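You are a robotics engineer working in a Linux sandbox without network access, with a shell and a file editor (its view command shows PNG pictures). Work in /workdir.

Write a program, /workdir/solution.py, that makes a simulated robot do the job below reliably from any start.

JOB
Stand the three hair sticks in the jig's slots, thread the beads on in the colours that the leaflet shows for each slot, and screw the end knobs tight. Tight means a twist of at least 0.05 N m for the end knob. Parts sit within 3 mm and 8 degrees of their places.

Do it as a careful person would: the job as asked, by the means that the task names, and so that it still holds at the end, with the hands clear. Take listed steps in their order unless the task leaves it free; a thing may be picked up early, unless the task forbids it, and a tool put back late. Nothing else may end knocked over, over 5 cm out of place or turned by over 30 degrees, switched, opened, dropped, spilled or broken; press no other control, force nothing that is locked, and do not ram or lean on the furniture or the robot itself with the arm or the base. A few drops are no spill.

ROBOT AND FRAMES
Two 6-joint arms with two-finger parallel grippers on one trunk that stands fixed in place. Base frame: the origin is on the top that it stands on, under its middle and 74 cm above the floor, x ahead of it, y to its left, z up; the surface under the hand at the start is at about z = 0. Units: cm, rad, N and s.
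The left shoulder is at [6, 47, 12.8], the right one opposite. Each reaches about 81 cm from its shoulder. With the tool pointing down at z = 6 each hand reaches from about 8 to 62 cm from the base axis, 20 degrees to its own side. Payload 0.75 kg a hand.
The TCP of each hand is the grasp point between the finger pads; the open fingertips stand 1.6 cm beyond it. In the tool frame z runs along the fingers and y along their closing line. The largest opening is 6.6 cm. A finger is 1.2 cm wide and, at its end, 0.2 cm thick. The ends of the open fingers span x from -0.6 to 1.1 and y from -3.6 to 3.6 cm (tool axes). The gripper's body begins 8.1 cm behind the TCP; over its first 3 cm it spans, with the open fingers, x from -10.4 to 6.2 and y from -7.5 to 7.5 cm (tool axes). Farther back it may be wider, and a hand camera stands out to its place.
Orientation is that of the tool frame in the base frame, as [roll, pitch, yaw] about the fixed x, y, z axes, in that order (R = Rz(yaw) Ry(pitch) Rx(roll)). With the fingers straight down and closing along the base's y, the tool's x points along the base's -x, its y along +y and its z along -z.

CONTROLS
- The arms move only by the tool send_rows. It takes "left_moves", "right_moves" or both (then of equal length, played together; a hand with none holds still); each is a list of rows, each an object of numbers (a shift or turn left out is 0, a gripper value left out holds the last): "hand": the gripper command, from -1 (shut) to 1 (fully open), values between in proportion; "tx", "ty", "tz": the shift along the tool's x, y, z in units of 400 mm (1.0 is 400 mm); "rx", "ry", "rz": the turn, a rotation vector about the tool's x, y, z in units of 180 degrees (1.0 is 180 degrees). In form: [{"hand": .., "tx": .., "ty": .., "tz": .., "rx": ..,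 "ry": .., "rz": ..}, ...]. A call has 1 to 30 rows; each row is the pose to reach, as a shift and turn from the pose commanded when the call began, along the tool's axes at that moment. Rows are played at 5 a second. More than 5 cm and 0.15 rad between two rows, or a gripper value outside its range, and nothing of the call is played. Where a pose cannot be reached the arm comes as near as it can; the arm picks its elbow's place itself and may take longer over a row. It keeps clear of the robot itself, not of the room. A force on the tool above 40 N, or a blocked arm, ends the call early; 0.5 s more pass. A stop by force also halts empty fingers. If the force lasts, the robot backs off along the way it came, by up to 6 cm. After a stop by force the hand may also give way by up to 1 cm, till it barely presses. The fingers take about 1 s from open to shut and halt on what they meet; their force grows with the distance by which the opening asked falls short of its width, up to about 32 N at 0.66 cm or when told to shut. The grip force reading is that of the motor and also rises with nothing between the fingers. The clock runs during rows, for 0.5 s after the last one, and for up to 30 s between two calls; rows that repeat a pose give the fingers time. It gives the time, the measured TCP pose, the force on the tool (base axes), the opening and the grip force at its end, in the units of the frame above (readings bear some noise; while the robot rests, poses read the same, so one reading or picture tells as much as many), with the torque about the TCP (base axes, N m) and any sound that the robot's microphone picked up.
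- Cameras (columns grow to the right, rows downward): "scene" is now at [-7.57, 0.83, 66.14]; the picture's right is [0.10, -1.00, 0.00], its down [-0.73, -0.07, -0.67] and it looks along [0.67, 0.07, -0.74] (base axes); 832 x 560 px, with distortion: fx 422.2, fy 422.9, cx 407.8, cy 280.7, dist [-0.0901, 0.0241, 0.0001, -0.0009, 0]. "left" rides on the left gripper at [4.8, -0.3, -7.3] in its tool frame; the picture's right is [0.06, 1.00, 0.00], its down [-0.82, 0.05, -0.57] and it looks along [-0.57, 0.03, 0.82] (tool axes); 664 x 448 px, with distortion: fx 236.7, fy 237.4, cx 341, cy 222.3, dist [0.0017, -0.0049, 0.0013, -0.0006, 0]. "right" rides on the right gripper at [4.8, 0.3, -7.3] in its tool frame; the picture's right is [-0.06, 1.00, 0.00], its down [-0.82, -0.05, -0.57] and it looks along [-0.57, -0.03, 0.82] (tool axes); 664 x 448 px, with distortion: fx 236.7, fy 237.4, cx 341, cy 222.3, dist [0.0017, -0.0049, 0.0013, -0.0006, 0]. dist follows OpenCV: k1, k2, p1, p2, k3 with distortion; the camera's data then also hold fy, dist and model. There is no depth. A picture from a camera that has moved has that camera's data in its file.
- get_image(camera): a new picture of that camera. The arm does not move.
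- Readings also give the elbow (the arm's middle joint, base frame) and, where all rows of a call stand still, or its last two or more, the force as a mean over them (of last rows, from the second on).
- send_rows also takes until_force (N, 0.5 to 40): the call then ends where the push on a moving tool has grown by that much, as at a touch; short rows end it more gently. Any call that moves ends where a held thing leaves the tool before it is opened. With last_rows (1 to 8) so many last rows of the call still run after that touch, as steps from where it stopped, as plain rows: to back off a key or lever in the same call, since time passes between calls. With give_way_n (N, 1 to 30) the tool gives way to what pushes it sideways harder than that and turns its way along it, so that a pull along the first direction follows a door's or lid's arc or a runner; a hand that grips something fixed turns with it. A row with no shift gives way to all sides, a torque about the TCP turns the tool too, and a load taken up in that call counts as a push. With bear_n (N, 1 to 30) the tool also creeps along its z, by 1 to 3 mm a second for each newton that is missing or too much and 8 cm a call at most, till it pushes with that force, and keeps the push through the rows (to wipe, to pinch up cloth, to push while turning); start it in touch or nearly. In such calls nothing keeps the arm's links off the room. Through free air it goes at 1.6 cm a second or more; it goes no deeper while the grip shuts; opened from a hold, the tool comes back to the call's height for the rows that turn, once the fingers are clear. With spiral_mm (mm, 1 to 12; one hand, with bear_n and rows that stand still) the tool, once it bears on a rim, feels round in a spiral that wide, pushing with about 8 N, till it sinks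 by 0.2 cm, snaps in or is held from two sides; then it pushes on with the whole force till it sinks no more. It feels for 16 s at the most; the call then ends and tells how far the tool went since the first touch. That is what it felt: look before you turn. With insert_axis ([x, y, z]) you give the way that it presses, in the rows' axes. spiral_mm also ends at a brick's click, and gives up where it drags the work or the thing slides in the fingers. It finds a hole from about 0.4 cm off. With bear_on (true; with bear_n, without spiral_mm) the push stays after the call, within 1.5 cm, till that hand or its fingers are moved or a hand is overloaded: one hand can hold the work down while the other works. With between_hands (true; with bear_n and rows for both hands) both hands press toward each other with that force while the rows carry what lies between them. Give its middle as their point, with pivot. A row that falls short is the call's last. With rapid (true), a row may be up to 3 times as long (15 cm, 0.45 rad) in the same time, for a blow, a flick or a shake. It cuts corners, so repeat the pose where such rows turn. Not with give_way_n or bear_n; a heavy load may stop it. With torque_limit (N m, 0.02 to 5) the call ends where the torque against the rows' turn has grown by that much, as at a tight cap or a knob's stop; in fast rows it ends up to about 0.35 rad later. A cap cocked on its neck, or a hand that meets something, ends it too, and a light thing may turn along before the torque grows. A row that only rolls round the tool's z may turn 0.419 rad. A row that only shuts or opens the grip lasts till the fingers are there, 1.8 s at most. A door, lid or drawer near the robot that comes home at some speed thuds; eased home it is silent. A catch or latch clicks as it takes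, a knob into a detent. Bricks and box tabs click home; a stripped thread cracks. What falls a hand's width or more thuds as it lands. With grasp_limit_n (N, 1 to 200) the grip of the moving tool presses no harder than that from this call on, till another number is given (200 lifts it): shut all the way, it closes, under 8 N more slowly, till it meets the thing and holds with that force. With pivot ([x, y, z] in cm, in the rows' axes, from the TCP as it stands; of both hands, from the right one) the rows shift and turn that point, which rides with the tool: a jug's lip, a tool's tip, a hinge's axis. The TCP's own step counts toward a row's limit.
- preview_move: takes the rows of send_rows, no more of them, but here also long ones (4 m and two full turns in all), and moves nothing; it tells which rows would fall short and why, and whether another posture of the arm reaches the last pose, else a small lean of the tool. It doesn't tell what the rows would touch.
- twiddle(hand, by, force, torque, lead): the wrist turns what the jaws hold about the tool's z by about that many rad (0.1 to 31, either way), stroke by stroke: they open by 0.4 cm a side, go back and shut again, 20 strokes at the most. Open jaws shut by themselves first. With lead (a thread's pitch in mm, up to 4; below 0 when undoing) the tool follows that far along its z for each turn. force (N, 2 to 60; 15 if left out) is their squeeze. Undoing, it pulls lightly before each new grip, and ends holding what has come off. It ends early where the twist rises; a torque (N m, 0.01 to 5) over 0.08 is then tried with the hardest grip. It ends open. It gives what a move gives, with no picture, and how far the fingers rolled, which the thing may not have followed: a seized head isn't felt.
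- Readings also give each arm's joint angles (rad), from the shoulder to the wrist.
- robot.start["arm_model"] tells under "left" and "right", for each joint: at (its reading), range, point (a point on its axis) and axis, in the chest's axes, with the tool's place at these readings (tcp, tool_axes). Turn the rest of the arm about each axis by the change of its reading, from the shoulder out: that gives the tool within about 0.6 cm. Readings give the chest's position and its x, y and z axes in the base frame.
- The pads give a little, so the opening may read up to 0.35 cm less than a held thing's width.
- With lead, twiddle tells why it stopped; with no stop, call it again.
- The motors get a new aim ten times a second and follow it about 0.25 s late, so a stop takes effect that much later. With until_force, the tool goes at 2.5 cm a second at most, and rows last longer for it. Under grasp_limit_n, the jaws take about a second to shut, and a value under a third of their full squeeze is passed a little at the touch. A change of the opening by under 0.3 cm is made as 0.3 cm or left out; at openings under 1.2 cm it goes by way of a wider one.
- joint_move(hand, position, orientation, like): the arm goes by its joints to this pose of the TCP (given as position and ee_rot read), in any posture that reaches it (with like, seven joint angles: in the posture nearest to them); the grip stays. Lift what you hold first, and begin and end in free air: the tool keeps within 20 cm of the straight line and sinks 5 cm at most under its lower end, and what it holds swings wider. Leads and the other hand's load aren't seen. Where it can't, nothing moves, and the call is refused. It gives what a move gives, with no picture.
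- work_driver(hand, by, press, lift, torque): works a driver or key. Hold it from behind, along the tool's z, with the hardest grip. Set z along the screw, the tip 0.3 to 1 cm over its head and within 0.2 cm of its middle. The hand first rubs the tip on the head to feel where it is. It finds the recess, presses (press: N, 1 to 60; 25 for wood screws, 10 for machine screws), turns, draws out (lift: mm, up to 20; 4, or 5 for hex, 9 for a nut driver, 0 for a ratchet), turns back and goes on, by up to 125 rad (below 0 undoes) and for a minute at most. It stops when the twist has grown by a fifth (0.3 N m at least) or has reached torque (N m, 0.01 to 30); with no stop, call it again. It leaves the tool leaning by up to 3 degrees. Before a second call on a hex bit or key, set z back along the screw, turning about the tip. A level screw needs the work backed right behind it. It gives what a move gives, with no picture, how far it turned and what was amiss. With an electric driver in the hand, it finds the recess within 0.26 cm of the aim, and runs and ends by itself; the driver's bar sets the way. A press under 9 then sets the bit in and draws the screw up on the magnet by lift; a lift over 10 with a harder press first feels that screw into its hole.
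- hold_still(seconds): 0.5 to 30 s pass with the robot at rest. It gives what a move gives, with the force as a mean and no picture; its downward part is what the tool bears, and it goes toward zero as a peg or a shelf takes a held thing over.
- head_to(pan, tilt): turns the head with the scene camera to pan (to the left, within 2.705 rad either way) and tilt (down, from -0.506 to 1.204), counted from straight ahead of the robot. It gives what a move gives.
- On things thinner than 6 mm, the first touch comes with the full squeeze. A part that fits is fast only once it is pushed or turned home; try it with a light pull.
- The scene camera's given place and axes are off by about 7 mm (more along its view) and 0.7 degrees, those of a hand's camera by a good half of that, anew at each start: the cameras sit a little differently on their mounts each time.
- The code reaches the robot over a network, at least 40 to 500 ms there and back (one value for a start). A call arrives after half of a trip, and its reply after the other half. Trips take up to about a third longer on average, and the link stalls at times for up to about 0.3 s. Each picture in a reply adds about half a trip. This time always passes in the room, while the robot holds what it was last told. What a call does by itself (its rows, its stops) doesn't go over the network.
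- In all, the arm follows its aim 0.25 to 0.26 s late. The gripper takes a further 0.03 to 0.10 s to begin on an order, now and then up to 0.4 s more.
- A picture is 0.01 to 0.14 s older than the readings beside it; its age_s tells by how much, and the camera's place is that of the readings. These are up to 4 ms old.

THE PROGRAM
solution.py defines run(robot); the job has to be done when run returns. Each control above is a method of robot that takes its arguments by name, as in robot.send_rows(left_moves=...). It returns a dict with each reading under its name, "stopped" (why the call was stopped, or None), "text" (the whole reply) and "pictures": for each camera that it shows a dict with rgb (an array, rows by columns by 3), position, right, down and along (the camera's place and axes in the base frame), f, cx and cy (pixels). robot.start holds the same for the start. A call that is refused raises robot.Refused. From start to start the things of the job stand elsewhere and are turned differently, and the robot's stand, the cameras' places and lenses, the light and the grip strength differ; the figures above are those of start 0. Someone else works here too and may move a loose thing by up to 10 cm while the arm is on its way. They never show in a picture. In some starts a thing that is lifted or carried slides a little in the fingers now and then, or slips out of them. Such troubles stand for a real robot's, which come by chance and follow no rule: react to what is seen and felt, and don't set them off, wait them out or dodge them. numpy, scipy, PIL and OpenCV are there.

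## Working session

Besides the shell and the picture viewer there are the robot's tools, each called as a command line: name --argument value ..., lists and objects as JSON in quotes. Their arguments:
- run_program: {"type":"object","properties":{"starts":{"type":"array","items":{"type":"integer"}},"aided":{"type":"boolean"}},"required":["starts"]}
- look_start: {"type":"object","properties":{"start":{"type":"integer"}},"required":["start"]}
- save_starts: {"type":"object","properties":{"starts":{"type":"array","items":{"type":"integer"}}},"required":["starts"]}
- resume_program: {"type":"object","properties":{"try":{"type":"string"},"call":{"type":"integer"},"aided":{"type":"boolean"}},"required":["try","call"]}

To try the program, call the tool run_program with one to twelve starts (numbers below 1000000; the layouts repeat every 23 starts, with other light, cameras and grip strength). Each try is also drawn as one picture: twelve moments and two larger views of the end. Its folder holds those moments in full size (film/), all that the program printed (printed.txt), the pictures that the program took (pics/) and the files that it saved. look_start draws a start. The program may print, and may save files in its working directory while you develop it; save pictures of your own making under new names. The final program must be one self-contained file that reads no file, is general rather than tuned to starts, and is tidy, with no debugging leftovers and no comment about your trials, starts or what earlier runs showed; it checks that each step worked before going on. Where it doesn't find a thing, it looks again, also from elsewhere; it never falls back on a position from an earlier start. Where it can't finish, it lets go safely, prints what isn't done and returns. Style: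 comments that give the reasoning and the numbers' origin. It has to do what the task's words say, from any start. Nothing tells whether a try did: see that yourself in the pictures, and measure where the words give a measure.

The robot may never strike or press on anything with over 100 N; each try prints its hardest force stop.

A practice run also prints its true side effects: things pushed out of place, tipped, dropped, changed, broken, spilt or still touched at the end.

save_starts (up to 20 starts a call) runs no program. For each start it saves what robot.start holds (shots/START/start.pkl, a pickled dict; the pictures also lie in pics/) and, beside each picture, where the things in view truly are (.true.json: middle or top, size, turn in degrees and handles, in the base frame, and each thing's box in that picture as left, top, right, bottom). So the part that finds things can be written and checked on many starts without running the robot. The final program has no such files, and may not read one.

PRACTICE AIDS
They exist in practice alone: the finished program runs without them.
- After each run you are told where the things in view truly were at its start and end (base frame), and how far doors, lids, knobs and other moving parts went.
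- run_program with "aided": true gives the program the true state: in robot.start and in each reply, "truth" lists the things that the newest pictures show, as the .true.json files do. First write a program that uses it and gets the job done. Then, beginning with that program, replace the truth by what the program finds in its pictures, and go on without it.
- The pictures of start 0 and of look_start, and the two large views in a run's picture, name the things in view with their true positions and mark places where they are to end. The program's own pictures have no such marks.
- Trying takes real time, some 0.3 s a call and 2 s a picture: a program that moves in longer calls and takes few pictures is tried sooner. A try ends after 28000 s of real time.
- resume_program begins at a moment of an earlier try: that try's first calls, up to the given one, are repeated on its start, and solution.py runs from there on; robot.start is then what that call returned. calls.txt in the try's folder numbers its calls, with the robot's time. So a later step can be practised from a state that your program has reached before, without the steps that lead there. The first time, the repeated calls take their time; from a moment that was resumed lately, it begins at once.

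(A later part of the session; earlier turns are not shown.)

```bash
cd /workdir; cat src/s5_calib.py src/s6_room.py src/s7_job.py src/s8_sticks.py
```

```text
# ---------------------------------------------------------------- calibration

def fit_mount(arm, view):
    """Finds the camera's true place on the hand from the fingers' edges (stated error: 4 mm, 0.4 deg)."""
    given = inverse(arm.chain(arm.q)[2]) @ view.camera

    def beside_dark(colours):
        return ndimage.minimum_filter1d(colours.max(2), 7, axis=1) < 90

    fit = Fit(finger_edges(arm.width), [(view, given)], np.eye(4), [0.45] * 3 + [0.003] * 3,
              (35, 8, 3, 1.5), beside_dark)
    arm.mount = inverse(fit.frame) @ given
    return fit.support > 0.85


def lock_on_jig(view, jig, spread, tries=3):
    """Fits the jig from a rough pose; spread is (cm across the view, cm along it, rad)."""
    for _ in range(tries):
        pivot = pose(swing(UP, view.camera[:3, 3] - jig[:3, 3]), jig[:3, 3] + 3 * UP)
        reach = np.clip(3 * spread[0] * view.focal[0] / norm(view.camera[:3, 3] - jig[:3, 3]), 6, 20)
        fit = Fit(jig_edges, [(view, view.camera)], jig, np.repeat(spread, (2, 1, 3)), (reach, 5, 3, 1.5), pivot=pivot)
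        if fit.support > 0.8 and fit.count > 90:
            return fit
    return None


def search_jig(view, near):
    """With the joints' zeros still unknown the camera may be some cm off, also in height."""
    given, (x, y), found = view.camera, near[:2, 3], []
    for lift in (0, -1.2, 1.2, -2.4, 2.4, -3.6, 3.6):
        view.camera = moved(given, lift * UP)
        score, jig = find_jig(view, (x - 14, x + 14, y - 16, y + 16), heading(near[:, 0]) + np.radians(range(-12, 13, 3)))
        found.append((score, moved(jig, -lift * UP)))
    view.camera = given
    for _, jig in sorted(found, key=lambda item: -item[0])[:3]:
        fit = lock_on_jig(view, jig, (0.3, 1.0, 0.05))
        if fit:
            return fit
    return None


class Calibration:
    """Works out an arm's joint zeros from its camera's views of the jig."""

    # Spreads of the joint zeros (stated: 2 to 6 deg at the hand), of the arm's place (the head
    # camera's error) and of what the fingers' edges leave open about the camera's place.
    SPREAD = np.r_[[0.035] * 6, 1.5, 1.5, 0.05, [0.05] * 3, [0.006] * 3]

    def __init__(self, arm, jig):
        self.arm, self.jig, self.mount = arm, jig, arm.mount
        self.values, self.sightings = np.zeros(15), []

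    def add(self, view):
        fit = lock_on_jig(view, self.jig, (0.5, 0.7, 0.02) if len(self.sightings) > 2 else (1, 1, 0.04))
        fit = fit or search_jig(view, self.jig)
        if fit:
            fit = Fit(jig_edges, [(view, view.camera)], fit.frame, [2] * 3 + [0.05] * 3, (1.5, 1.5))
            # No posture fits the model better than about half a millimetre and 0.15 deg.
            covariance = np.linalg.inv(fit.information) / 4 + np.diag([0.06] * 3 + [0.003] * 3) ** 2
            root = np.linalg.cholesky(np.linalg.inv(covariance)).T
            self.sightings.append((view.q, inverse(view.camera) @ fit.frame, root))
            self.solve()
        return bool(fit)

    def use(self, values):
        tips = pose(position=(0, 0, FINGERTIP))
        self.arm.zero, self.arm.shift = values[:6], values[6:9]
        self.arm.mount = tips @ nudge(values[9:]) @ inverse(tips) @ self.mount

    def errors(self, values):
        self.use(values)
        arm, errors = self.arm, [values / self.SPREAD]
        for q, seen, root in self.sightings:
            errors.append(root @ six_of(inverse(arm.tool(q) @ arm.mount @ seen) @ self.jig))
        return np.concatenate(errors)

    def solve(self):
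        self.values = least_squares(self.errors, self.values, x_scale=self.SPREAD, loss="soft_l1",
                                    f_scale=2, max_nfev=12).x
        misfit = norm(self.errors(self.values)[15:].reshape(-1, 6))
        if len(misfit) > 4 and misfit.max() > 8:        # a view that locked on the wrong edges
            del self.sightings[misfit.argmax()]
            self.solve()


# ---------------------------------------------------------------- keeping clear of things

def box_points(frame, half, gap=0.8):
    """Points on the top and the sides of a box that stands on the table (half depth, half length, top)."""
    axes = [np.linspace(low, high, int((high - low) / gap) + 2) for low, high in zip(np.multiply(half, [-1, -1, 0]), half)]
    grid = np.stack(np.meshgrid(*axes), -1).reshape(-1, 3)
    return apply(frame, grid[(np.abs(grid) > np.subtract(half, 1e-6)).any(1)])


def post_points(x, y, radius, top):
    count = max(6, int(8 * radius))
    return np.vstack([ring(radius, z, count) for z in np.linspace(top, 0.3, int(top / 0.7) + 2)]) + [x, y, 0]


def hand_boxes(opening, load=None):
    """The hand as boxes (x0, x1, y0, y1, z0, z1) in the tool frame; its body is padded by 0.6 cm."""
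    body = np.array([(-3.3, 3.3, -7.5, 7.5, -11.3, -8.1),       # the fingers' rail
                     (3.0, 6.4, -1.4, 1.4, -9.2, -6.6),         # the camera
                     (-10.6, -3.0, -2.3, 2.3, -14.5, -8.8),     # the box opposite
                     (-3.0, 3.0, -3.0, 3.0, -23.0, -11.3)]) + np.tile([-0.6, 0.6], 3)
    boxes = list(body) + ([] if load is None else [load])
    for front, back in zip((1.6, 0.8, 0, -1.2, -2.6, -4), (0.8, 0, -1.2, -2.6, -4, -8.1)):
        rise = FINGERTIP - back
        x = max(-0.2 - 0.37 * rise, -3.2), 3.1 if back < -4 else 0.8 + 0.2 * rise
        outer = opening / 2 + min(0.2 + 0.43 * rise, 2.7)
        boxes += [(*x, opening / 2, outer, back, front), (*x, -outer, -opening / 2, back, front)]
    return np.array(boxes)


def segment_distance(points, a, b):
    share = np.clip((points - a) @ (b - a) / ((b - a) @ (b - a)), 0, 1)
    return norm(points - a - share[:, None] * (b - a))


class Room:
    """What stands on the table, as named point clouds, and ways round it."""

    def __init__(self, arms):
        self.things = {}
        # Each arm's foot plate and turret, and the head's post; only the hands can meet these.
        self.robot = np.vstack([post_points(*arm.shoulder[:2], radius, top) for arm in arms
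                                for radius, top in ((11, 1.5), (7.5, 9), (6, 17))] + [post_points(-3, 0, 5, 30)])

    def clearance(self, arm, path, opening, load=None, without=()):
        """The least gap along the path, up to 5 cm. The fingertips may come down to the table."""
        things = np.vstack([cloud for name, cloud in self.things.items() if name not in without] + [[(0, 0, 999)]])
        points, tall = np.vstack([things, self.robot]), things[things[:, 2] > 4]
        boxes, least = hand_boxes(opening, load), 5.0
        middles, halves = (boxes[:, 1::2] + boxes[:, ::2]) / 2, (boxes[:, 1::2] - boxes[:, ::2]) / 2
        for q in path:
            _, joints, tool = arm.chain(q + arm.zero)
            tool, (elbow, wrist) = moved(tool, arm.shift), joints[[2, 4]] + arm.shift
            local = apply(inverse(tool), points)
            local = local[(np.abs(local[:, 0] + 2) < 14) & (np.abs(local[:, 1]) < 13) & (local[:, 2] < 17)]
            if len(local):
                least = min(least, norm(np.maximum(np.abs(local[:, None] - middles) - halves, 0)).min())
            lowest = apply(tool, middles)[:, 2] - halves @ np.abs(tool[2, :3])
            least = min(least, lowest[:4].min(), lowest[-6:].min(),
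                        segment_distance(tall, elbow, wrist).min() - 4,
                        segment_distance(tall, wrist + 12 * unit(elbow - wrist), wrist).min() - 6,
                        segment_distance(tall, arm.shoulder, elbow).min() - 4.5)
        return least

    @staticmethod
    def lift(arm, q, height):
        """The way up from q to a height, drawing in towards the shoulder where the reach ends."""
        path, tool = [q], arm.tool(q)
        while tool[2, 3] < height - 0.01:
            inwards = unit((arm.shoulder - tool[:3, 3]) * [1, 1, 0])
            for pull in (0, 0.5, 1, 2, -1):
                step = moved(tool, min(1.5, height - tool[2, 3]) * (UP + pull * inwards))
                q = arm.solve(step, path[-1])
                if q is not None:
                    break
            else:
                break
            path.append(q)
            tool = step
        return path

    def route(self, arm, goal, opening, load=None, without=(), margin=1.5):
        """Up, across and down to the readings goal, no higher than needed. None if there is no way."""
        def gap(path):
            return self.clearance(arm, path, opening, load, without)

        best, start_gap, goal_gap = (0.15, None), gap([arm.q]), gap([goal])
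        for height in (0, 9, 14, 20, 24, 28, 33):
            up, down = self.lift(arm, arm.q, height), self.lift(arm, goal, height)[::-1]
            count = int(np.abs((down[0] - up[-1]) * [50, 50, 35, 15, 15, 8]).max() / 1.5) + 2
            across = np.linspace(up[-1], down[0], count)
            if min(arm.tool(q)[2, 3] for q in across[::3]) < min(5, arm.tool()[2, 3], arm.tool(goal)[2, 3]) - 0.5:
                continue
            spare = min(gap(up) / min(margin, max(start_gap - 0.2, 0.05)), gap(down) / min(margin, max(goal_gap - 0.2, 0.05)),
                        gap(across) / margin)
            if spare > best[0]:
                best = spare, up + list(across) + down
            if spare >= 1:
                break
        return best[1] if best[0] > 0.4 else None


# ---------------------------------------------------------------- the job

CLEAR_ROW = 95          # the middle row of the part of a hand's picture that the fingers leave free


def note(*words):
    print(*words)


class Bench:
    """The robot at the table: looking, moving about, and learning where everything is."""

    def __init__(self, robot):
        self.robot = robot
        self.left, self.right = Arm(robot, "left"), Arm(robot, "right")
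        self.room = Room([self.left, self.right])
        self.gains = {"scene": 1, "left": 1, "right": 1}
        self.jig, self.calibrated, self.load = None, set(), None

    def look(self, arm=None):
        """A picture from a hand's camera, or from the head's."""
        name = arm.side if arm else "scene"
        view = View(self.robot.get_image(camera=name)["pictures"][name])
        view.image *= self.gains[name]
        if arm:
            view.q, view.camera = arm.q, arm.tool() @ arm.mount
            mask_fingers(view, arm.mount, arm.width)
        return view

    def travel(self, arm, goal, opening=None, without=(), margin=1.5):
        """Goes to a tool pose by a way that is clear of everything known."""
        q = arm.solve(goal)
        if not arm.in_step and self.room.clearance(arm, [arm.q], arm.width, self.load, without) > 2:
            arm.get_in_step()
        path = None if q is None else self.room.route(
            arm, q, max(arm.width, opening or 0), self.load, without, margin)
        if path is None:
            raise Trouble(f"no clear way for the {arm.side} hand to {goal[:3, 3].round(1)}")
        if not arm.follow(path, opening=opening):
            raise Trouble(f"the {arm.side} arm was stopped: {arm.reply['stopped']}")

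    def vantage(self, arm, target, distance, yaw=0.0, lean=0.0, margin=3.0):
        """A tool pose that shows target above the fingers, leaning over to it if it is far."""
        eye = arm.mount[:3, 3]
        sight = eye + distance * arm.mount[:3, :3] @ unit([0, (CLEAR_ROW - 224) / 237, 1])
        axis = unit(np.cross(np.subtract(target, arm.shoulder), UP))
        for angle in np.r_[np.arange(lean, 1.0, 0.07), np.arange(lean, -0.6, -0.07)]:
            rotation = turn(axis * angle) @ pointing_down((0, 0, 0), yaw)[:3, :3]
            tool = pose(rotation, target - rotation @ sight)
            q = arm.solve(tool)
            if q is not None and q[2] > LEAST_ELBOW + 0.15 and self.room.clearance(arm, [q], FULL_OPENING) > margin:
                return tool
        return None

    def look_at(self, arm, target, distance, yaw=0.0, lean=0.0, margin=3.0):
        tool = self.vantage(arm, target, distance, yaw, lean, margin)
        if tool is None:
            return None
        self.travel(arm, tool, FULL_OPENING, margin=margin)
        return self.look(arm)

    def park(self, arm):
        side = np.sign(arm.shoulder[1])
        self.travel(arm, pointing_down(arm.shoulder * [1, 1, 0] + ((14, 4, 30) if side > 0 else (18, 12, 28))))

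    def prepare(self):
        """Clears the head's view and finds the jig, the rack and the leaflets in it."""
        for arm in (self.left, self.right):
            if not fit_mount(arm, View(self.robot.start["pictures"][arm.side])):
                arm.mount = None
            arm.get_in_step()
            arm.follow(self.room.lift(arm, arm.q, 28))
            self.park(arm)
            if arm.mount is None:
                fit_mount(arm, View(self.robot.get_image(camera=arm.side)["pictures"][arm.side]))
        for pan, tilt in ((0.33, 0.95), (0.1, 0.9), (0.55, 0.9), (-0.3, 0.95)):
            self.robot.head_to(pan=pan, tilt=tilt)
            view = self.look()
            score, jig = find_jig(view, (12, 58, -25, 45), np.radians(range(-60, 61, 3)))
            fit = Fit(jig_edges, [(view, view.camera)], jig, [0.3, 0.3, 0, 0, 0, 0.03], (4, 2, 1.5))
            if score > 0.4 and fit.support > 0.6:
                break
        else:
            raise Trouble("the jig was not found")
        self.set_jig(fit.frame)
        self.gains["scene"] = white_balance(view, self.jig)
        view.image *= self.gains["scene"]
        self.leaflet = find_leaflet(view, self.jig @ flat(16, 0, 0)).frame
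        other = find_leaflet(view, self.jig @ flat(17, -55, 0)).frame
        card = on_sheet(*np.meshgrid(np.linspace(-0.5, 0.5, 28) * SHEET[0], np.linspace(0, 1, 20) * SHEET[1])).reshape(-1, 3)
        self.room.things["leaflets"] = np.vstack([apply(self.leaflet, card), apply(other, card)])
        score, self.rack = find_rack(view, (12, 58, -5, 56))
        note("rack", score, self.rack[:2, 3], heading(self.rack[:, 0]))
        self.room.things["rack"] = np.vstack([box_points(self.rack, (8.2, 3.2, 1.0)), box_points(self.rack, (7.4, 1.6, 5.6))])
        for k in range(3):
            self.put_stick(("racked", k), apply(self.rack, [(k - 1) * RACK_PITCH, 0, 0]))
        self.scene = view

    def put_stick(self, name, spot, radius=0.3, top=16.4):
        self.room.things[name] = np.vstack([post_points(*spot[:2], radius, top), post_points(*spot[:2], 0.7, 11.2)[:18]])

    def set_jig(self, frame):
        self.jig = flat(*frame[:2, 3], heading(frame[:, 0]))
        self.room.things["jig"] = np.vstack([box_points(self.jig, PLATE), box_points(self.jig, BLOCK)])

    def calibrate(self, arm, plan):
        """Views the jig from several postures (x, y by the jig, distance, yaw, lean)."""
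        calibration, views = Calibration(arm, self.jig), []
        for x, y, distance, yaw, lean in plan:
            view = self.look_at(arm, apply(self.jig, (x, y, 2)), distance, yaw, lean,
                                3.0 if calibration.sightings else 4.9)
            if view:
                views.append(view)
                note("jig view", calibration.add(view), arm.tool()[:3, 3])
        if len(calibration.sightings) < 3:
            raise Trouble(f"the {arm.side} camera did not find the jig")
        note("calibrated", np.degrees(arm.zero), calibration.values[6:], calibration.errors(calibration.values)[15:].std())
        for view in views:
            view.camera = arm.tool(view.q) @ arm.mount
        self.gains[arm.side] = np.median([white_balance(view, self.jig) for view in views], 0)
        for view in views:
            view.image *= self.gains[arm.side]
        self.calibrated.add(arm)
        return views

    def drift(self, view):
        """The small correction that takes the arm's idea of the base frame to the jig's."""
        tcp = pose(position=(view.camera @ inverse(self.left.mount))[:3, 3])
        fit = Fit(jig_edges, [(view, view.camera)], self.jig, [0.2] * 3 + [0.005] * 3, (6, 3, 1.5, 1.5), pivot=tcp)
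        note("drift", fit.support, fit.count, six_of(inverse(tcp) @ self.jig @ inverse(fit.frame) @ tcp) * [10, 10, 10, 57, 57, 57])
        return self.jig @ inverse(fit.frame) if fit.support > 0.6 and fit.count > 60 else None


LEFT_PLAN = [(0, 0, 31, 0, 0), (0, 6, 27, -0.9, 0), (-1, 15, 28, 0, 0), (-1, 2, 25, -0.3, 0.35), (0, -13, 27, 0, 0),
             (0, -3, 25, 0.8, 0), (-1, 0, 20, 0, 0)]


class Sticks:
    def __init__(self, bench):
        self.bench, self.arm, self.room = bench, bench.left, bench.room

    def sight_racked(self, stick, spread):
        view = self.bench.look(self.arm)
        fit = Fit(solid_edges(BRASS_WORK, COLLAR_RIM), [(view, view.camera)], stick, spread,
                  (4 + 40 * spread[0], 5, 3, 1.5), brass_inside, stick @ pose(position=(0, 0, COLLAR)))
        note("racked", fit.support, fit.count, apply(fit.frame, (0, 0, COLLAR)), fit.frame[:3, 2])
        return fit

    def pick(self, k):
        bench, arm = self.bench, self.arm
        row = heading(bench.rack[:, 0])
        yaw = row - 0.25 * np.sign(row)
        stick = pose(position=apply(bench.rack, [(k - 1) * RACK_PITCH, 0, RACK_FLOOR]))

        def above(height):
            return pointing_down(apply(stick, (0, 0, COLLAR)), yaw) @ pose(position=(-0.15, 0, -0.75 - height))

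        bench.travel(arm, above(9), 2.8)
        stick = self.sight_racked(stick, [0.5, 0.5, 0.05, 0.04, 0.04, 0]).frame
        arm.go(above(8), speed=1)
        arm.go(above(3), speed=1.5)
        stick = self.sight_racked(stick, [0.15, 0.15, 0.12, 0.02, 0.02, 0]).frame
        arm.go(above(1), speed=0.7)
        arm.go(above(0), speed=0.5)
        held = inverse(arm.tool()) @ stick
        arm.grip(0, grasp_limit_n=15)
        note("grip", arm.width, arm.squeeze)
        del self.room.things["racked", k]
        arm.go(moved(arm.tool(), 6.5 * UP), speed=1.5, free=False)
        bench.load = (-1, 1, -1, 1, 0, COLLAR + 1)
        return moved(held, [0, -apply(held, (0, 0, COLLAR))[1], 0])

    def measure(self, held):
        bench, arm, views = self.bench, self.arm, []
        for x, y in ((-6.5, 7), (-3, 7), (1, 7), (4, 7)):
            bench.travel(arm, pointing_down(apply(bench.jig, (x, y, 19.5))))
            views.append((bench.look(arm), arm.mount))
        collar = pose(position=(0, 0, COLLAR))
        fit = Fit(solid_edges(BRASS_WORK, COLLAR_RIM, 3, True), views[-2:], held, [0.2, 0.1, 0.25, 0.04, 0.04, 0],
                  (28, 10, 4, 2, 1.5), brass_inside, held @ collar)
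        note("held", fit.support, apply(fit.frame, (0, 0, COLLAR)), fit.frame[:3, 3])
        fits = []
        for yaw in np.radians(range(0, 180, 15)):
            start = fit.frame @ flat(0, 0, yaw)
            fits.append(Fit(solid_edges(BRASS_WORK + [BLADE], COLLAR_RIM, 2, True), views, start,
                            [0.05, 0.05, 0.05, 0.01, 0.01, 0.15], (3, 2, 1.5), pivot=start @ collar))
        note([(round(np.degrees(heading((arm.tool() @ f.frame)[:, 1]))), round(f.good[f.points[:, 2] < 9].mean(), 2)) for f in fits])
        fit = max(fits, key=lambda f: f.good[f.points[:, 2] < 9].mean())
        note("held", fit.support, apply(fit.frame, (0, 0, COLLAR)), fit.frame[:3, 3])
        return fit.frame
```

```bash
cd /workdir; cat dev/lib.py dev/harness.py dev/x2.py mont.py zoom.py; ls runs runs/008_start0 shots v; cat runs/008_start0/notes.txt
```

```text
import sys,glob,pickle,json
for f in sorted(glob.glob('/workdir/src/s*.py')): exec(compile(open(f).read(),f,'exec'))
np.set_printoptions(precision=2, suppress=True, linewidth=170)
def draw(v,layers,s=3,box=None,gamma=1.,text=None):
    H,W=v.image.shape[:2]
    x0,y0,x1,y1=map(int,box if box is not None else (0,0,W,H))
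    src=np.pad((255*np.clip(v.image/255,0,1)**gamma).astype(np.uint8),((200,200),(200,200),(0,0)))
    im=cv2.resize(src[y0+200:y1+200,x0+200:x1+200,::-1].copy(),None,fx=s,fy=s,interpolation=cv2.INTER_CUBIC)
    for U,c in zip(layers,[(0,255,0),(0,0,255),(255,0,255),(255,255,0)]):
        for u in np.reshape(U,(-1,2)):
            if np.all(np.abs(u)<5000): cv2.circle(im,(int((u[0]-x0+.5)*s),int((u[1]-y0+.5)*s)),1,c,-1)
    if text: cv2.putText(im,text,(2,12),0,.45,(0,255,255),1)
    return im
def sheet(ims,cols,path='/workdir/v/a.png'):
    h=max(i.shape[0] for i in ims); w=max(i.shape[1] for i in ims)
    ims=[np.pad(i,((0,h-i.shape[0]),(0,w-i.shape[1]),(0,0))) for i in ims]
    while len(ims)%cols: ims.append(np.zeros_like(ims[0]))
    cv2.imwrite(path,np.vstack([np.hstack(ims[k:k+cols]) for k in range(0,len(ims),cols)]))
class Start:
    def __init__(s,start): s.start=start
def revive(d):
    v=View.__new__(View); v.__dict__.update(d); return v
def true_jig(J): return flat(33 if J[0,3]<35.5 else 38,17 if J[1,3]<19.5 else 22,0)
def fit_geometry(make,g,S,free,spreads,reaches=(3,2,1.5,1.5),gs=.1):
    """S: list of [view, frame_in_cam]; make(g)->(pieces,rims)"""
    g=np.array(g,float); g0=g.copy()
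    def dist(cloud,v,F,px):
        p=v.project(cloud,F); h=p[cv2.convexHull(np.float32(p),returnPoints=False).ravel()]
        o=unit((np.roll(h,-1,0)-h)[:,::-1]*[1,-1]); return (px@o.T-(h*o).sum(1)).max(1)
    def clouds(g): p,r=make(g); return p+[x[0] for x in r]
    for reach in reaches:
        M=[]
        for v,F in S:
            P,uv,n=solid_edges(*make(g),held=True)(v,F); o,c,s=v.profiles(uv,n,reach); off,s=nearest_edges(o,s,reach)
            lab=np.argmin([np.abs(dist(c,v,F,uv)) for c in clouds(g)],0); M.append((uv+off[:,None]*n,lab,s/np.hypot(s,15)))
        def res(z):
            g1=g.copy(); g1[free]=z[:len(free)]; C=clouds(g1); o=[(g1-g0)/gs]
            for i,((v,F),(px,lab,w)) in enumerate(zip(S,M)):
                x=z[len(free)+6*i:][:6]; o.append(x/(np.array(spreads[i])+1e-4)*.3); d=np.zeros(len(px))
                for k,c in enumerate(C):
                    if (lab==k).any(): d[lab==k]=dist(c,v,F@nudge(x),px[lab==k])
                o.append(d*w)
            return np.concatenate(o)
        s=least_squares(res,np.r_[g[free],np.zeros(6*len(S))],loss='cauchy',f_scale=reach/4,x_scale='jac',max_nfev=15,diff_step=None)
        g[free]=s.x[:len(free)]
        for i in range(len(S)): S[i][1]=S[i][1]@nudge(s.x[len(free)+6*i:][:6])
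        print(g.round(3).tolist(),np.median(np.abs(s.fun)).round(2))
    return g
def pic(run,n,cam):
    p=json.load(open(f'/workdir/runs/{run}/pics/{n:03d}_{cam}.json')); p['rgb']=cv2.imread(f'/workdir/runs/{run}/pics/{n:03d}_{cam}.png')[...,::-1].copy(); return View(p)
exec(open('/workdir/dev/lib.py').read())
import os,time,traceback,copy
LOG=[]; T0=time.time(); QUIET=False
def fmt(w):
    if isinstance(w,(float,np.floating)): return '%.2f'%w
    if isinstance(w,(list,tuple)): return '['+' '.join(fmt(x) for x in w)+']'
    return str(w)
def note(*words):
    line='%d| '%len(LOG)+' '.join(fmt(w) for w in words)
    if QUIET is not None:
        with open(NOTES,'a') as f: f.write(line+'\n')
    else: print(line)
NOTES='notes.txt'
def strip(r):
    r=dict(r)
    if 'pictures' in r: r['pictures']={k:{a:b for a,b in p.items() if a!='rgb'} for k,p in r['pictures'].items()}
    return r
def load_log(run):
    start,log=pickle.load(open(f'/workdir/runs/{run}/log.pkl','rb')); return start,log
class Done(BaseException): pass
class Tape:
    """Replays the first calls of an earlier run, then goes live; logs everything."""
    def __init__(s,robot,run=None,upto=10**9):
        s.robot=robot; s.old=[]; s.truth=[]
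        if run: s.start,s.old=load_log(run); s.old=s.old[:upto]
        else: s.start=robot.start
        s.Refused=getattr(robot,'Refused',KeyError)
    def __getattr__(s,name):
        def call(**kw):
            if len(LOG)<len(s.old):
                n,k,r,jpg=s.old[len(LOG)]
                if n!=name: print('REPLAY MISMATCH',len(LOG),n,name); raise Done()
                LOG.append((n,k,r,jpg)); r=copy.deepcopy(r)
                for c,f in jpg.items(): r['pictures'][c]['rgb']=cv2.imdecode(f,1)
            else:
                if s.robot is None: raise Done()
                r=getattr(s.robot,name)(**kw)
                LOG.append((name,kw,strip(r),{c:cv2.imencode('.png',np.asarray(p['rgb']),[cv2.IMWRITE_PNG_COMPRESSION,1])[1] for c,p in r.get('pictures',{}).items()}))
                if r.get('stopped'): note('STOPPED',name,r['stopped'])
            if r.get('truth'): s.truth=r['truth']
            return r
        return call
def near_truth(tape,p,word=''):
    c=[t for t in tape.truth if word in t['name']]
    if not c: return None
    t=min(c,key=lambda t:norm(np.subtract(t['centre'],p))); return t['name'],t['centre'],t['yaw'],t['tilt'],t['foot_top_z']
def harness(robot,main,run=None,upto=10**9):
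    tape=Tape(robot,run,upto)
    try: main(tape)
    except Done: pass
    except Exception: print(traceback.format_exc()[-900:])
    finally:
        if robot is not None: pickle.dump((tape.start,LOG),open('log.pkl','wb')); print('calls',len(LOG),'cpu',round(time.process_time()))
exec(open('/workdir/dev/harness.py').read())
def main(robot):
    b=Bench(robot); b.prepare(); b.calibrate(b.left,LEFT_PLAN); S=Sticks(b); arm=b.left
    for k in range(3):
        held=S.pick(k); held=S.measure(held); T=arm.tool()@held; note('truth',near_truth(robot,apply(T,(0,0,7.75)),'stick'),apply(T,(0,0,7.75)))
        slot=b.jig@flat(0,SLOTS[2-k],0,BLOCK[2])
        if (slot@inverse(held))[:3,1]@b.jig[:3,1]<0: held=held@flat(0,0,np.pi)
        goal=lambda h:moved(slot,h*UP)@inverse(held)
        b.travel(arm,goal(2.5)); arm.go(goal(1.5),speed=.5); D=b.drift(b.look(arm)); D=np.eye(4) if D is None else D
        for h in (.8,.3,-.3,-1,-2,-3,-4,-4.6,-5):
            arm.go(inverse(D)@goal(h),speed=.5,free=h>0); T=inverse(slot)@D@arm.tool()@held
            if h in(.3,-1,-4,-5): b.look(arm); tr=near_truth(robot,apply(slot,(0,0,7.75+h)),'stick')
            else: tr=''
            note(h,T[:3,3],np.degrees(turn_vector(T)),arm.reply['left_force'],tr)
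        arm.grip(2.6); b.look(arm); note(near_truth(robot,apply(slot,(0,0,3)),'stick'))
        b.load=None; arm.go(moved(arm.tool(),9*UP),speed=2); b.put_stick(('stood',k),slot[:3,3]); b.look(arm)
def run(robot): harness(robot,main)
import sys, cv2, numpy as np
# mont.py out cols scale [crop x0,y0,x1,y1|-] files...
o=sys.argv[1]; c=int(sys.argv[2]); s=float(sys.argv[3]); cr=sys.argv[4]; fs=sys.argv[5:]
ims=[]
for f in fs:
    im=cv2.imread(f)
    if cr!='-':
        x0,y0,x1,y1=map(int,cr.split(',')); im=im[y0:y1,x0:x1]
    im=cv2.resize(im,None,fx=s,fy=s,interpolation=cv2.INTER_CUBIC if s>1 else cv2.INTER_AREA)
    cv2.putText(im,f.split('/')[-1][:-4],(3,14),0,.5,(0,255,0),1)
    ims.append(im)
h=max(i.shape[0] for i in ims); w=max(i.shape[1] for i in ims)
ims=[np.pad(i,((0,h-i.shape[0]),(0,w-i.shape[1]),(0,0))) for i in ims]
while len(ims)%c: ims.append(np.zeros_like(ims[0]))
cv2.imwrite(o,np.vstack([np.hstack(ims[k:k+c]) for k in range(0,len(ims),c)]))
import sys, cv2
p=sys.argv[1]; x0,y0,x1,y1=map(int,sys.argv[2:6]); s=float(sys.argv[6]); o=sys.argv[7] if len(sys.argv)>7 else 'v/z.png'
im=cv2.imread(p)[y0:y1,x0:x1]
if len(sys.argv)>8: im=im[::-1,::-1]
cv2.imwrite(o,cv2.resize(im,None,fx=s,fy=s,interpolation=cv2.INTER_CUBIC))
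runs:
002_start2
003_start0
004_start0
005_start0
006_start1
006_start10
006_start11
006_start2
006_start3
006_start4
006_start7
006_start9
007_start1
008_start0

runs/008_start0:
calls.txt
film
film.png
log.pkl
notes.txt
pics
printed.txt
solution.py

shots:
0
1
10
11
2
3
4
5
6
7
8
9

v:
a.png
b.png
c.png
cal.pkl
cal0.pkl
cal2.pkl
m0.png
m1.png
m2.png
z.png
z1.png
z2.png
z3.png
z4.png
8| rack 0.75 [34.65 40.6 ] 0.03
10| jig view True [35.36 17.6  24.75]
12| jig view True [34.24 22.12 21.56]
14| jig view True [33.86 32.48 22.61]
16| jig view True [29.63 23.29 19.18]
18| jig view True [33.31  5.15 21.04]
20| jig view True [34.49 15.41 19.66]
22| jig view True [34.32 17.49 14.64]
22| calibrated [ 1.22  0.24 -0.55  0.76  1.01 -2.08] [ 1.03  0.95 -0.01  0.02 -0.    0.01  0.   -0.01  0.  ] 0.70
24| racked 0.38 34 [30.01 40.51 10.61] [-0.04 -0.03  1.  ]
27| racked 0.54 86 [29.98 40.46 10.68] [-0.03 -0.02  1.  ]
30| grip 1.19 12.70
39| held 0.87 [-0.01 -0.01  0.43] [-0.44  0.29 10.21]
39| [[104 0.73] [123 0.78] [124 0.78] [126 0.79] [155 0.43] [176 0.42] [-171 0.44] [-144 0.75] [-141 0.67] [-117 0.69] [-100 0.74] [-95 0.72]]
39| held 0.88 [ 0.02 -0.01  0.38] [-0.53  0.31 10.16]
39| truth [hair stick [37.20 24.00 17.10] -53.00 3 [9.30 24.80]] [37.38 24.12 17.24]
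42| drift 0.86 275 [ 0.05 -0.13 -0.19  0.01  0.04  0.09]
43| 0.80 [0.01 0.12 0.6 ] [0.26 0.05 0.16] [5.40 -6.60 1.70] 
45| 0.30 [ 0.12 -0.03  0.11] [-0.11 -0.19  0.08] [3.90 -4.60 1.40] [hair stick [33.10 11.10 13.30] -95.00 2 [5.50 21.10]]
46| -0.30 [-0.06  0.04 -0.45] [-0.11  0.01  0.15] [2.10 -2.40 2.50] 
48| -1 [-0.02  0.06 -1.01] [-0.07 -0.15  0.16] [1.20 -2.60 1.80] [hair stick [33.00 11.20 12.20] -95.00 1 [4.40 19.90]]
49| -2 [ 0.07 -0.01 -1.73] [-0.39 -0.42  0.25] [1.50 -1.00 1.60] 
50| -3 [ 0.08 -0.05 -2.58] [-0.42 -0.46  0.27] [0.60 -0.50 2.30] 
52| -4 [ 0.1  -0.14 -3.57] [-0.57 -0.5   0.41] [1.70 -0.90 2.20] [hair stick [33.10 11.10 9.60] -94.00 1 [1.80 17.40]]
53| -4.60 [ 0.05 -0.05 -4.24] [-0.41 -0.47  0.3 ] [0.10 -0.90 5.50] 
55| -5 [ 0.15 -0.23 -4.34] [-0.73 -0.74  0.31] [-0.20 -1.00 9.60] [hair stick [33.10 11.10 9.00] -93.00 1 [1.20 16.70]]
57| [hair stick [33.10 11.10 9.00] -93.00 1 [1.20 16.70]]
61| racked 0.55 47 [34.55 40.81 10.59] [-0.02  0.02  1.  ]
64| racked 0.54 85 [34.56 40.78 10.62] [-0.02  0.03  1.  ]
67| grip 1.20 13.40
68| STOPPED send_rows stopped in row 7 (left hand): the held thing left the tool; the commanded pose is now the measured one
77| held 0.30 [ 0.15 -0.17  0.58] [ 0.05 -0.64 10.37]
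77| [[103 0.10] [121 0.08] [139 0.11] [150 0.11] [166 0.07] [169 0.08] [-166 0.04] [-148 0.15] [-132 0.10] [-122 0.10] [-105 0.07] [-88 0.10]]
77| held 0.36 [ 0.17 -0.17  0.58] [ 0.09 -0.66 10.36]
77| truth [hair stick [33.10 11.10 9.00] -93.00 1 [1.20 16.70]] [37.33 23.75 16.84]
80| drift 0.93 240 [ 0.14 -0.36  0.19 -0.07 -0.08 -0.15]
81| 0.80 [ 0.08 -0.03  0.83] [-0.11 -0.22 -0.13] [-0.40 -0.20 1.60] 
83| 0.30 [ 0.09 -0.09  0.35] [-0.04 -0.12  0.17] [0.40 0.00 1.40] [hair stick [33.10 11.10 9.00] -93.00 1 [1.20 16.70]]
84| -0.30 [-0.    0.04 -0.38] [0.21 0.19 0.13] [-0.40 -0.40 1.50] 
86| -1 [ 0.05  0.04 -1.  ] [ 0.01 -0.03 -0.2 ] [2.20 -2.10 1.50] [hair stick [33.10 11.10 9.00] -93.00 1 [1.20 16.70]]
87| -2 [ 0.02  0.02 -1.95] [-0.09 -0.1  -0.06] [0.30 -0.50 2.50] 
88| -3 [ 0.1  -0.07 -3.04] [-0.12 -0.16 -0.15] [0.80 -1.20 3.20] 
90| -4 [-0.01  0.06 -4.03] [0.17 0.08 0.27] [0.90 -0.20 0.90] [hair stick [33.10 11.10 9.00] -93.00 1 [1.20 16.70]]
91| -4.60 [-0.06  0.06 -4.63] [ 0.12  0.23 -0.23] [-0.60 0.00 1.50] 
93| -5 [-0.01 -0.01 -4.99] [-0.04  0.06 -0.22] [1.10 -0.50 1.70] [hair stick [33.10 11.10 9.00] -93.00 1 [1.20 16.70]]
95| [hair stick [33.10 11.10 9.00] -93.00 1 [1.20 16.70]]
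99| racked 0.65 60 [39.57 40.67 10.6 ] [0.02 0.04 1.  ]
102| racked 0.75 127 [39.56 40.7  10.65] [0.04 0.04 1.  ]
105| grip 1.20 15.50
114| held 0.87 [0.11 0.01 0.55] [ 0.31 -0.66 10.32]
114| [[108 0.06] [114 0.07] [166 0.67] [169 0.78] [169 0.79] [170 0.78] [-151 0.70] [-150 0.70] [-150 0.70] [-149 0.67] [-111 0.10] [-91 0.10]]
114| held 0.88 [0.14 0.01 0.49] [ 0.2  -0.66 10.27]
114| truth [hair stick [37.00 23.80 16.70] -8.00 4 [8.90 24.50]] [37.22 23.82 16.84]
117| drift 0.83 145 [ 0.04  0.14 -0.43 -0.04 -0.03  0.09]
118| 0.80 [0.04 0.04 0.91] [-0.22  0.03  0.16] [0.50 -0.30 1.30] 
120| 0.30 [-0.04  0.04  0.39] [0.02 0.26 0.11] [1.10 -0.20 0.80] [hair stick [33.00 22.70 13.60] -89.00 0 [5.80 21.40]]
121| -0.30 [-0.09 -0.09 -0.41] [-0.07  0.17  0.13] [0.90 -0.40 2.10] 
123| -1 [-0.05 -0.09 -1.03] [-0.15  0.03  0.15] [-0.20 -0.80 2.10] [hair stick [33.00 22.60 12.20] -89.00 1 [4.40 20.00]]
124| -2 [-0.07 -0.04 -2.01] [-0.09  0.04  0.  ] [-0.10 -0.90 1.60] 
125| -3 [-0.1  -0.05 -3.01] [-0.19  0.    0.14] [0.70 -1.00 1.90] 
127| -4 [-0.07 -0.03 -4.  ] [-0.07  0.02  0.05] [-0.70 -0.90 1.30] [hair stick [33.00 22.70 9.20] -89.00 1 [1.40 17.00]]
128| -4.60 [ 0.04 -0.08 -4.28] [-0.27 -0.14 -0.06] [-0.90 -0.20 12.00] 
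130| -5 [ 0.15 -0.2  -4.47] [-0.48 -0.49  0.19] [-1.20 1.60 11.80] [hair stick [33.10 22.70 9.00] -90.00 2 [1.20 16.70]]
132| [hair stick [33.10 22.70 9.00] -90.00 2 [1.20 16.70]]
```

View /workdir/runs/008_start0/film.png

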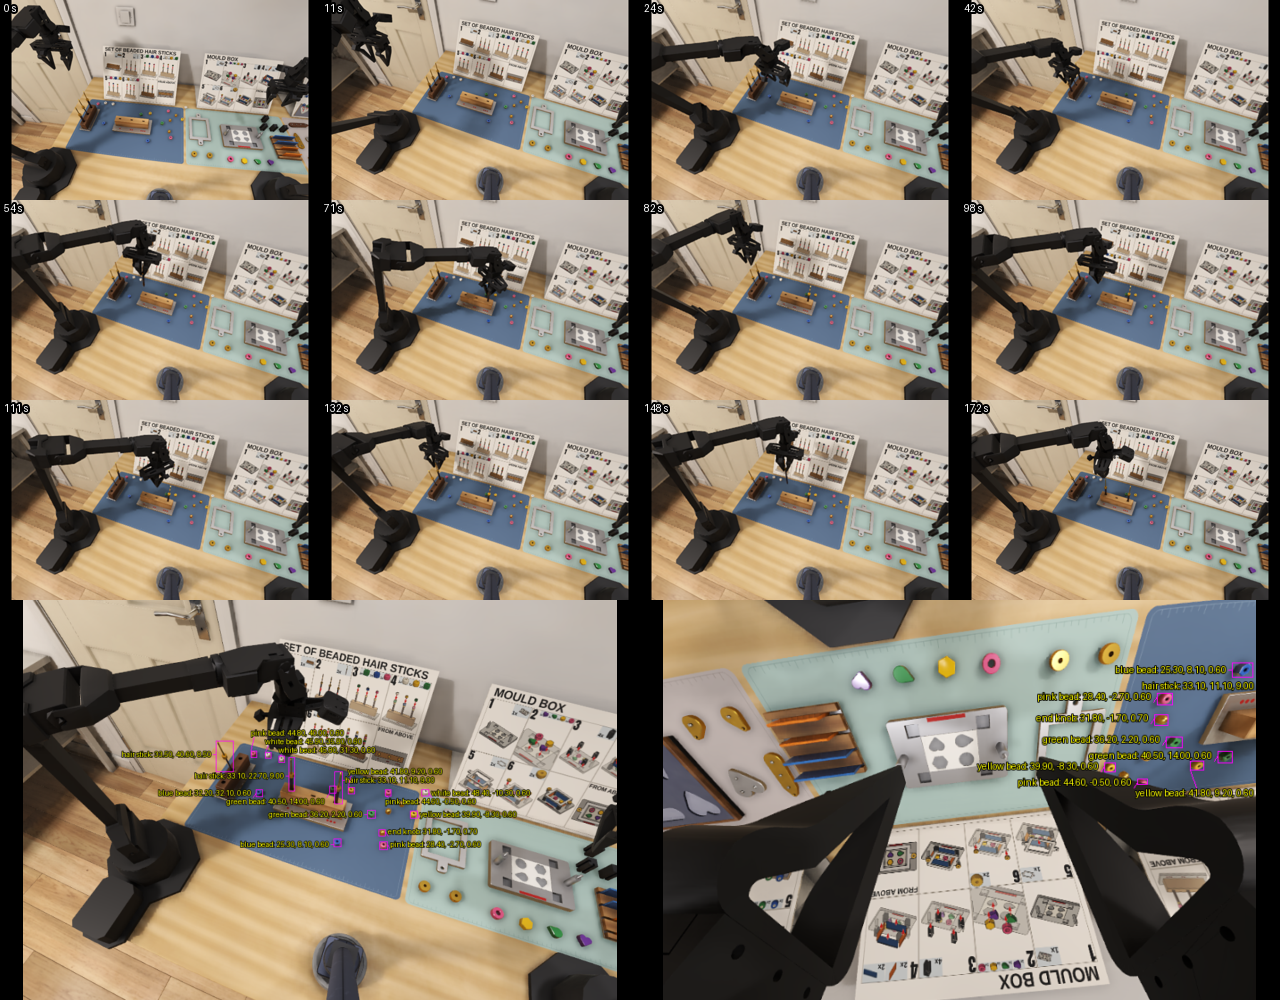

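```bash
cd /workdir; ls runs/008_start0/pics | grep png | tr '\n' ' '; sed -n 60,75p runs/008_start0/calls.txt | cut -c1-250; python -c "
import pickle
s,l=pickle.load(open('runs/008_start0/log.pkl','rb'))
for i in (66,67,68,69):
    print(i,l[i][0],l[i][2]['text'][:700]);print()
print(l[56][2]['truth'][:20])
"
```

```text
000_left.png 000_right.png 000_scene.png 010_scene.png 012_left.png 015_left.png 017_left.png 020_left.png 022_left.png 025_left.png 027_left.png 030_left.png 033_left.png 041_left.png 043_left.png 046_left.png 048_left.png 052_left.png 055_left.png 059_left.png 063_left.png 067_left.png 070_left.png 072_left.png 075_left.png 078_left.png 086_left.png 090_left.png 092_left.png 094_left.png 098_left.png 101_left.png 105_left.png 110_left.png 113_left.png 115_left.png 118_left.png 120_left.png 124_left.png 131_left.png 133_left.png 135_left.png 138_left.png 141_left.png 145_left.png 148_left.png 152_left.png 156_left.png 158_left.png 160_left.png 60 81.8 s send_rows
61 82.0 s get_image
62 83.5 s send_rows
63 85.4 s send_rows
64 85.6 s get_image
65 87.3 s send_rows
66 88.8 s send_rows
67 90.6 s send_rows
68 92.5 s send_rows
69 95.2 s send_rows
70 95.3 s get_image
71 96.3 s joint_move
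72 97.8 s send_rows
73 97.9 s get_image
74 99.5 s send_rows
75 99.6 s get_image
66 send_rows time_s: 90.6
left_position: [33.93, 40.68, 11.15]
left_ee_rot: [3.133, 0.014, 2.981]
left_force: [0.6, -0.1, 5.3]
left_mean force: [0.43, -0.41, 2.25]
left_ft_torque: [-0.05, 0.13, 0.02]
left_gripper_width: 1.2
left_grasp_force: 13.4
left_joint angles: [0.229, -0.162, 0.0, 2.154, -0.01, 1.138, 0.073]
left_elbow: [7.0, 46.8, 43.4]
right_position: [23.55, -35.17, 28.06]
right_ee_rot: [3.13, -0.003, -3.14]
right_force: [0.3, -0.8, -0.3]
right_mean force: [0.4, -0.09, 0.04]
right_ft_torque: [0.02, 0.01, 0.0]
right_gripper_width: 6.59
right_grasp_force: 0.0
right_joint angles: [0.583, -0.471, 0.0, 1.848, 0.012, 1.761, 0.583]
right_elbow: [-1.01, -51.59, 42.18]
left joints allow a turn about the t

67 send_rows time_s: 92.5
left_position: [33.89, 40.69, 17.67]
left_ee_rot: [3.131, 0.012, 2.983]
left_force: [0.3, 0.0, -3.2]
left_ft_torque: [0.04, -0.05, -0.01]
left_gripper_width: 0.01
left_grasp_force: 0.1
left_joint angles: [0.23, -0.23, 0.0, 1.995, -0.01, 1.368, 0.072]
left_elbow: [4.99, 47.2, 43.41]
right_position: [23.55, -35.17, 28.06]
right_ee_rot: [3.13, -0.003, -3.14]
right_force: [-0.7, 0.4, 0.1]
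right_ft_torque: [-0.01, -0.01, 0.0]
right_gripper_width: 6.59
right_grasp_force: 0.0
right_joint angles: [0.583, -0.471, 0.0, 1.848, 0.012, 1.761, 0.583]
right_elbow: [-1.01, -51.59, 42.18]
left joints allow a turn about the tool's z of: [3.142, -2.967]
chest position: [0.02, -0.0, 12.8]
chest axe

68 send_rows time_s: 95.2
left_position: [26.68, 23.85, 19.93]
left_ee_rot: [-3.131, 0.033, -3.087]
left_force: [0.3, -0.6, 2.6]
left_ft_torque: [0.05, 0.15, 0.0]
left_gripper_width: 0.01
left_grasp_force: 0.1
left_joint angles: [0.855, -0.175, 0.0, 1.862, -0.019, 1.426, 0.909]
left_elbow: [6.4, 46.5, 43.4]
right_position: [23.55, -35.17, 28.06]
right_ee_rot: [3.13, -0.003, -3.14]
right_force: [-0.2, 0.6, -0.1]
right_ft_torque: [-0.02, -0.01, 0.01]
right_gripper_width: 6.59
right_grasp_force: 0.0
right_joint angles: [0.583, -0.471, 0.0, 1.848, 0.012, 1.761, 0.583]
right_elbow: [-1.01, -51.59, 42.18]
left joints allow a turn about the tool's z of: [3.84, -2.094]
chest position: [0.02, -0.0, 12.8]
chest ax

69 get_image taken

[{'name': 'hair stick', 'centre': [33.1, 11.1, 9.0], 'size': [1.3, 1.3, 15.5], 'yaw': -93.0, 'tilt': 1, 'foot_top_z': [1.2, 16.7]}, {'name': 'green bead', 'centre': [36.2, 2.2, 0.6], 'size': [1.4, 1.4, 1.2], 'yaw': 155.0, 'tilt': 0, 'foot_top_z': [0.0, 1.2]}, {'name': 'white bead', 'centre': [45.8, 31.3, 0.6], 'size': [1.6, 1.6, 1.2], 'yaw': -161.0, 'tilt': 0, 'foot_top_z': [0.0, 1.2]}, {'name': 'pink bead', 'centre': [44.6, -0.5, 0.6], 'size': [1.6, 1.6, 1.2], 'yaw': -46.0, 'tilt': 0, 'foot_top_z': [0.0, 1.2]}, {'name': 'white bead', 'centre': [45.9, 35.8, 0.6], 'size': [1.6, 1.6, 1.2], 'yaw': 124.0, 'tilt': 0, 'foot_top_z': [0.0, 1.2]}, {'name': 'hair stick', 'centre': [33.8, 40.5, 8.6], 'size': [1.3, 1.3, 15.5], 'yaw': -131.0, 'tilt': 3, 'foot_top_z':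 [0.8, 16.3]}, {'name': 'blue bead', 'centre': [25.3, 8.1, 0.6], 'size': [1.8, 1.5, 1.2], 'yaw': -64.0, 'tilt': 0, 'foot_top_z': [0.0, 1.2]}, {'name': 'yellow bead', 'centre': [39.9, -8.3, 0.6], 'size': [1.6, 1.6, 1.2], 'yaw': -71.0, 'tilt': 0, 'foot_top_z': [0.0, 1.2]}, {'name': 'blue bead', 'centre': [32.2, 32.1, 0.6], 'size': [1.8, 1.5, 1.2], 'yaw': 19.0, 'tilt': 0, 'foot_top_z': [0.0, 1.2]}, {'name': 'white bead', 'centre': [48.4, -10.3, 0.6], 'size': [1.6, 1.6, 1.2], 'yaw': -110.0, 'tilt': 0, 'foot_top_z': [0.0, 1.2]}, {'name': 'hair stick', 'centre': [38.8, 40.6, 8.6], 'size': [1.3, 1.3, 15.5], 'yaw': -21.0, 'tilt': 3, 'foot_top_z': [0.8, 16.3]}, {'name': 'pink bead', 'centre': [44.8, 40.0, 0.6], 'size': [1.6, 1.6, 1.2], 'yaw': 142.0, 'tilt': 0, 'foot_top_z': [0.0, 1.2]}, {'name': 'green bead', 'centre': [40.5, 14.0, 0.6], 'size': [1.4, 1.4, 1.2], 'yaw': -53.0, 'tilt': 0, 'foot_top_z': [0.0, 1.2]}, {'name': 'yellow bead', 'centre': [41.8, 9.2, 0.6], 'size': [1.6, 1.6, 1.2], 'yaw': 57.0, 'tilt': 0, 'foot_top_z': [0.0, 1.2]}, {'name': 'pink bead', 'centre': [28.4, -2.7, 0.6], 'size': [1.6, 1.6, 1.2], 'yaw': -164.0, 'tilt': 0, 'foot_top_z': [0.0, 1.2]}, {'name': 'end knob', 'centre': [31.8, -1.7, 0.7], 'size': [1.4, 1.4, 1.5], 'yaw': -160.0, 'tilt': 0, 'foot_top_z': [0.0, 1.5]}]
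```

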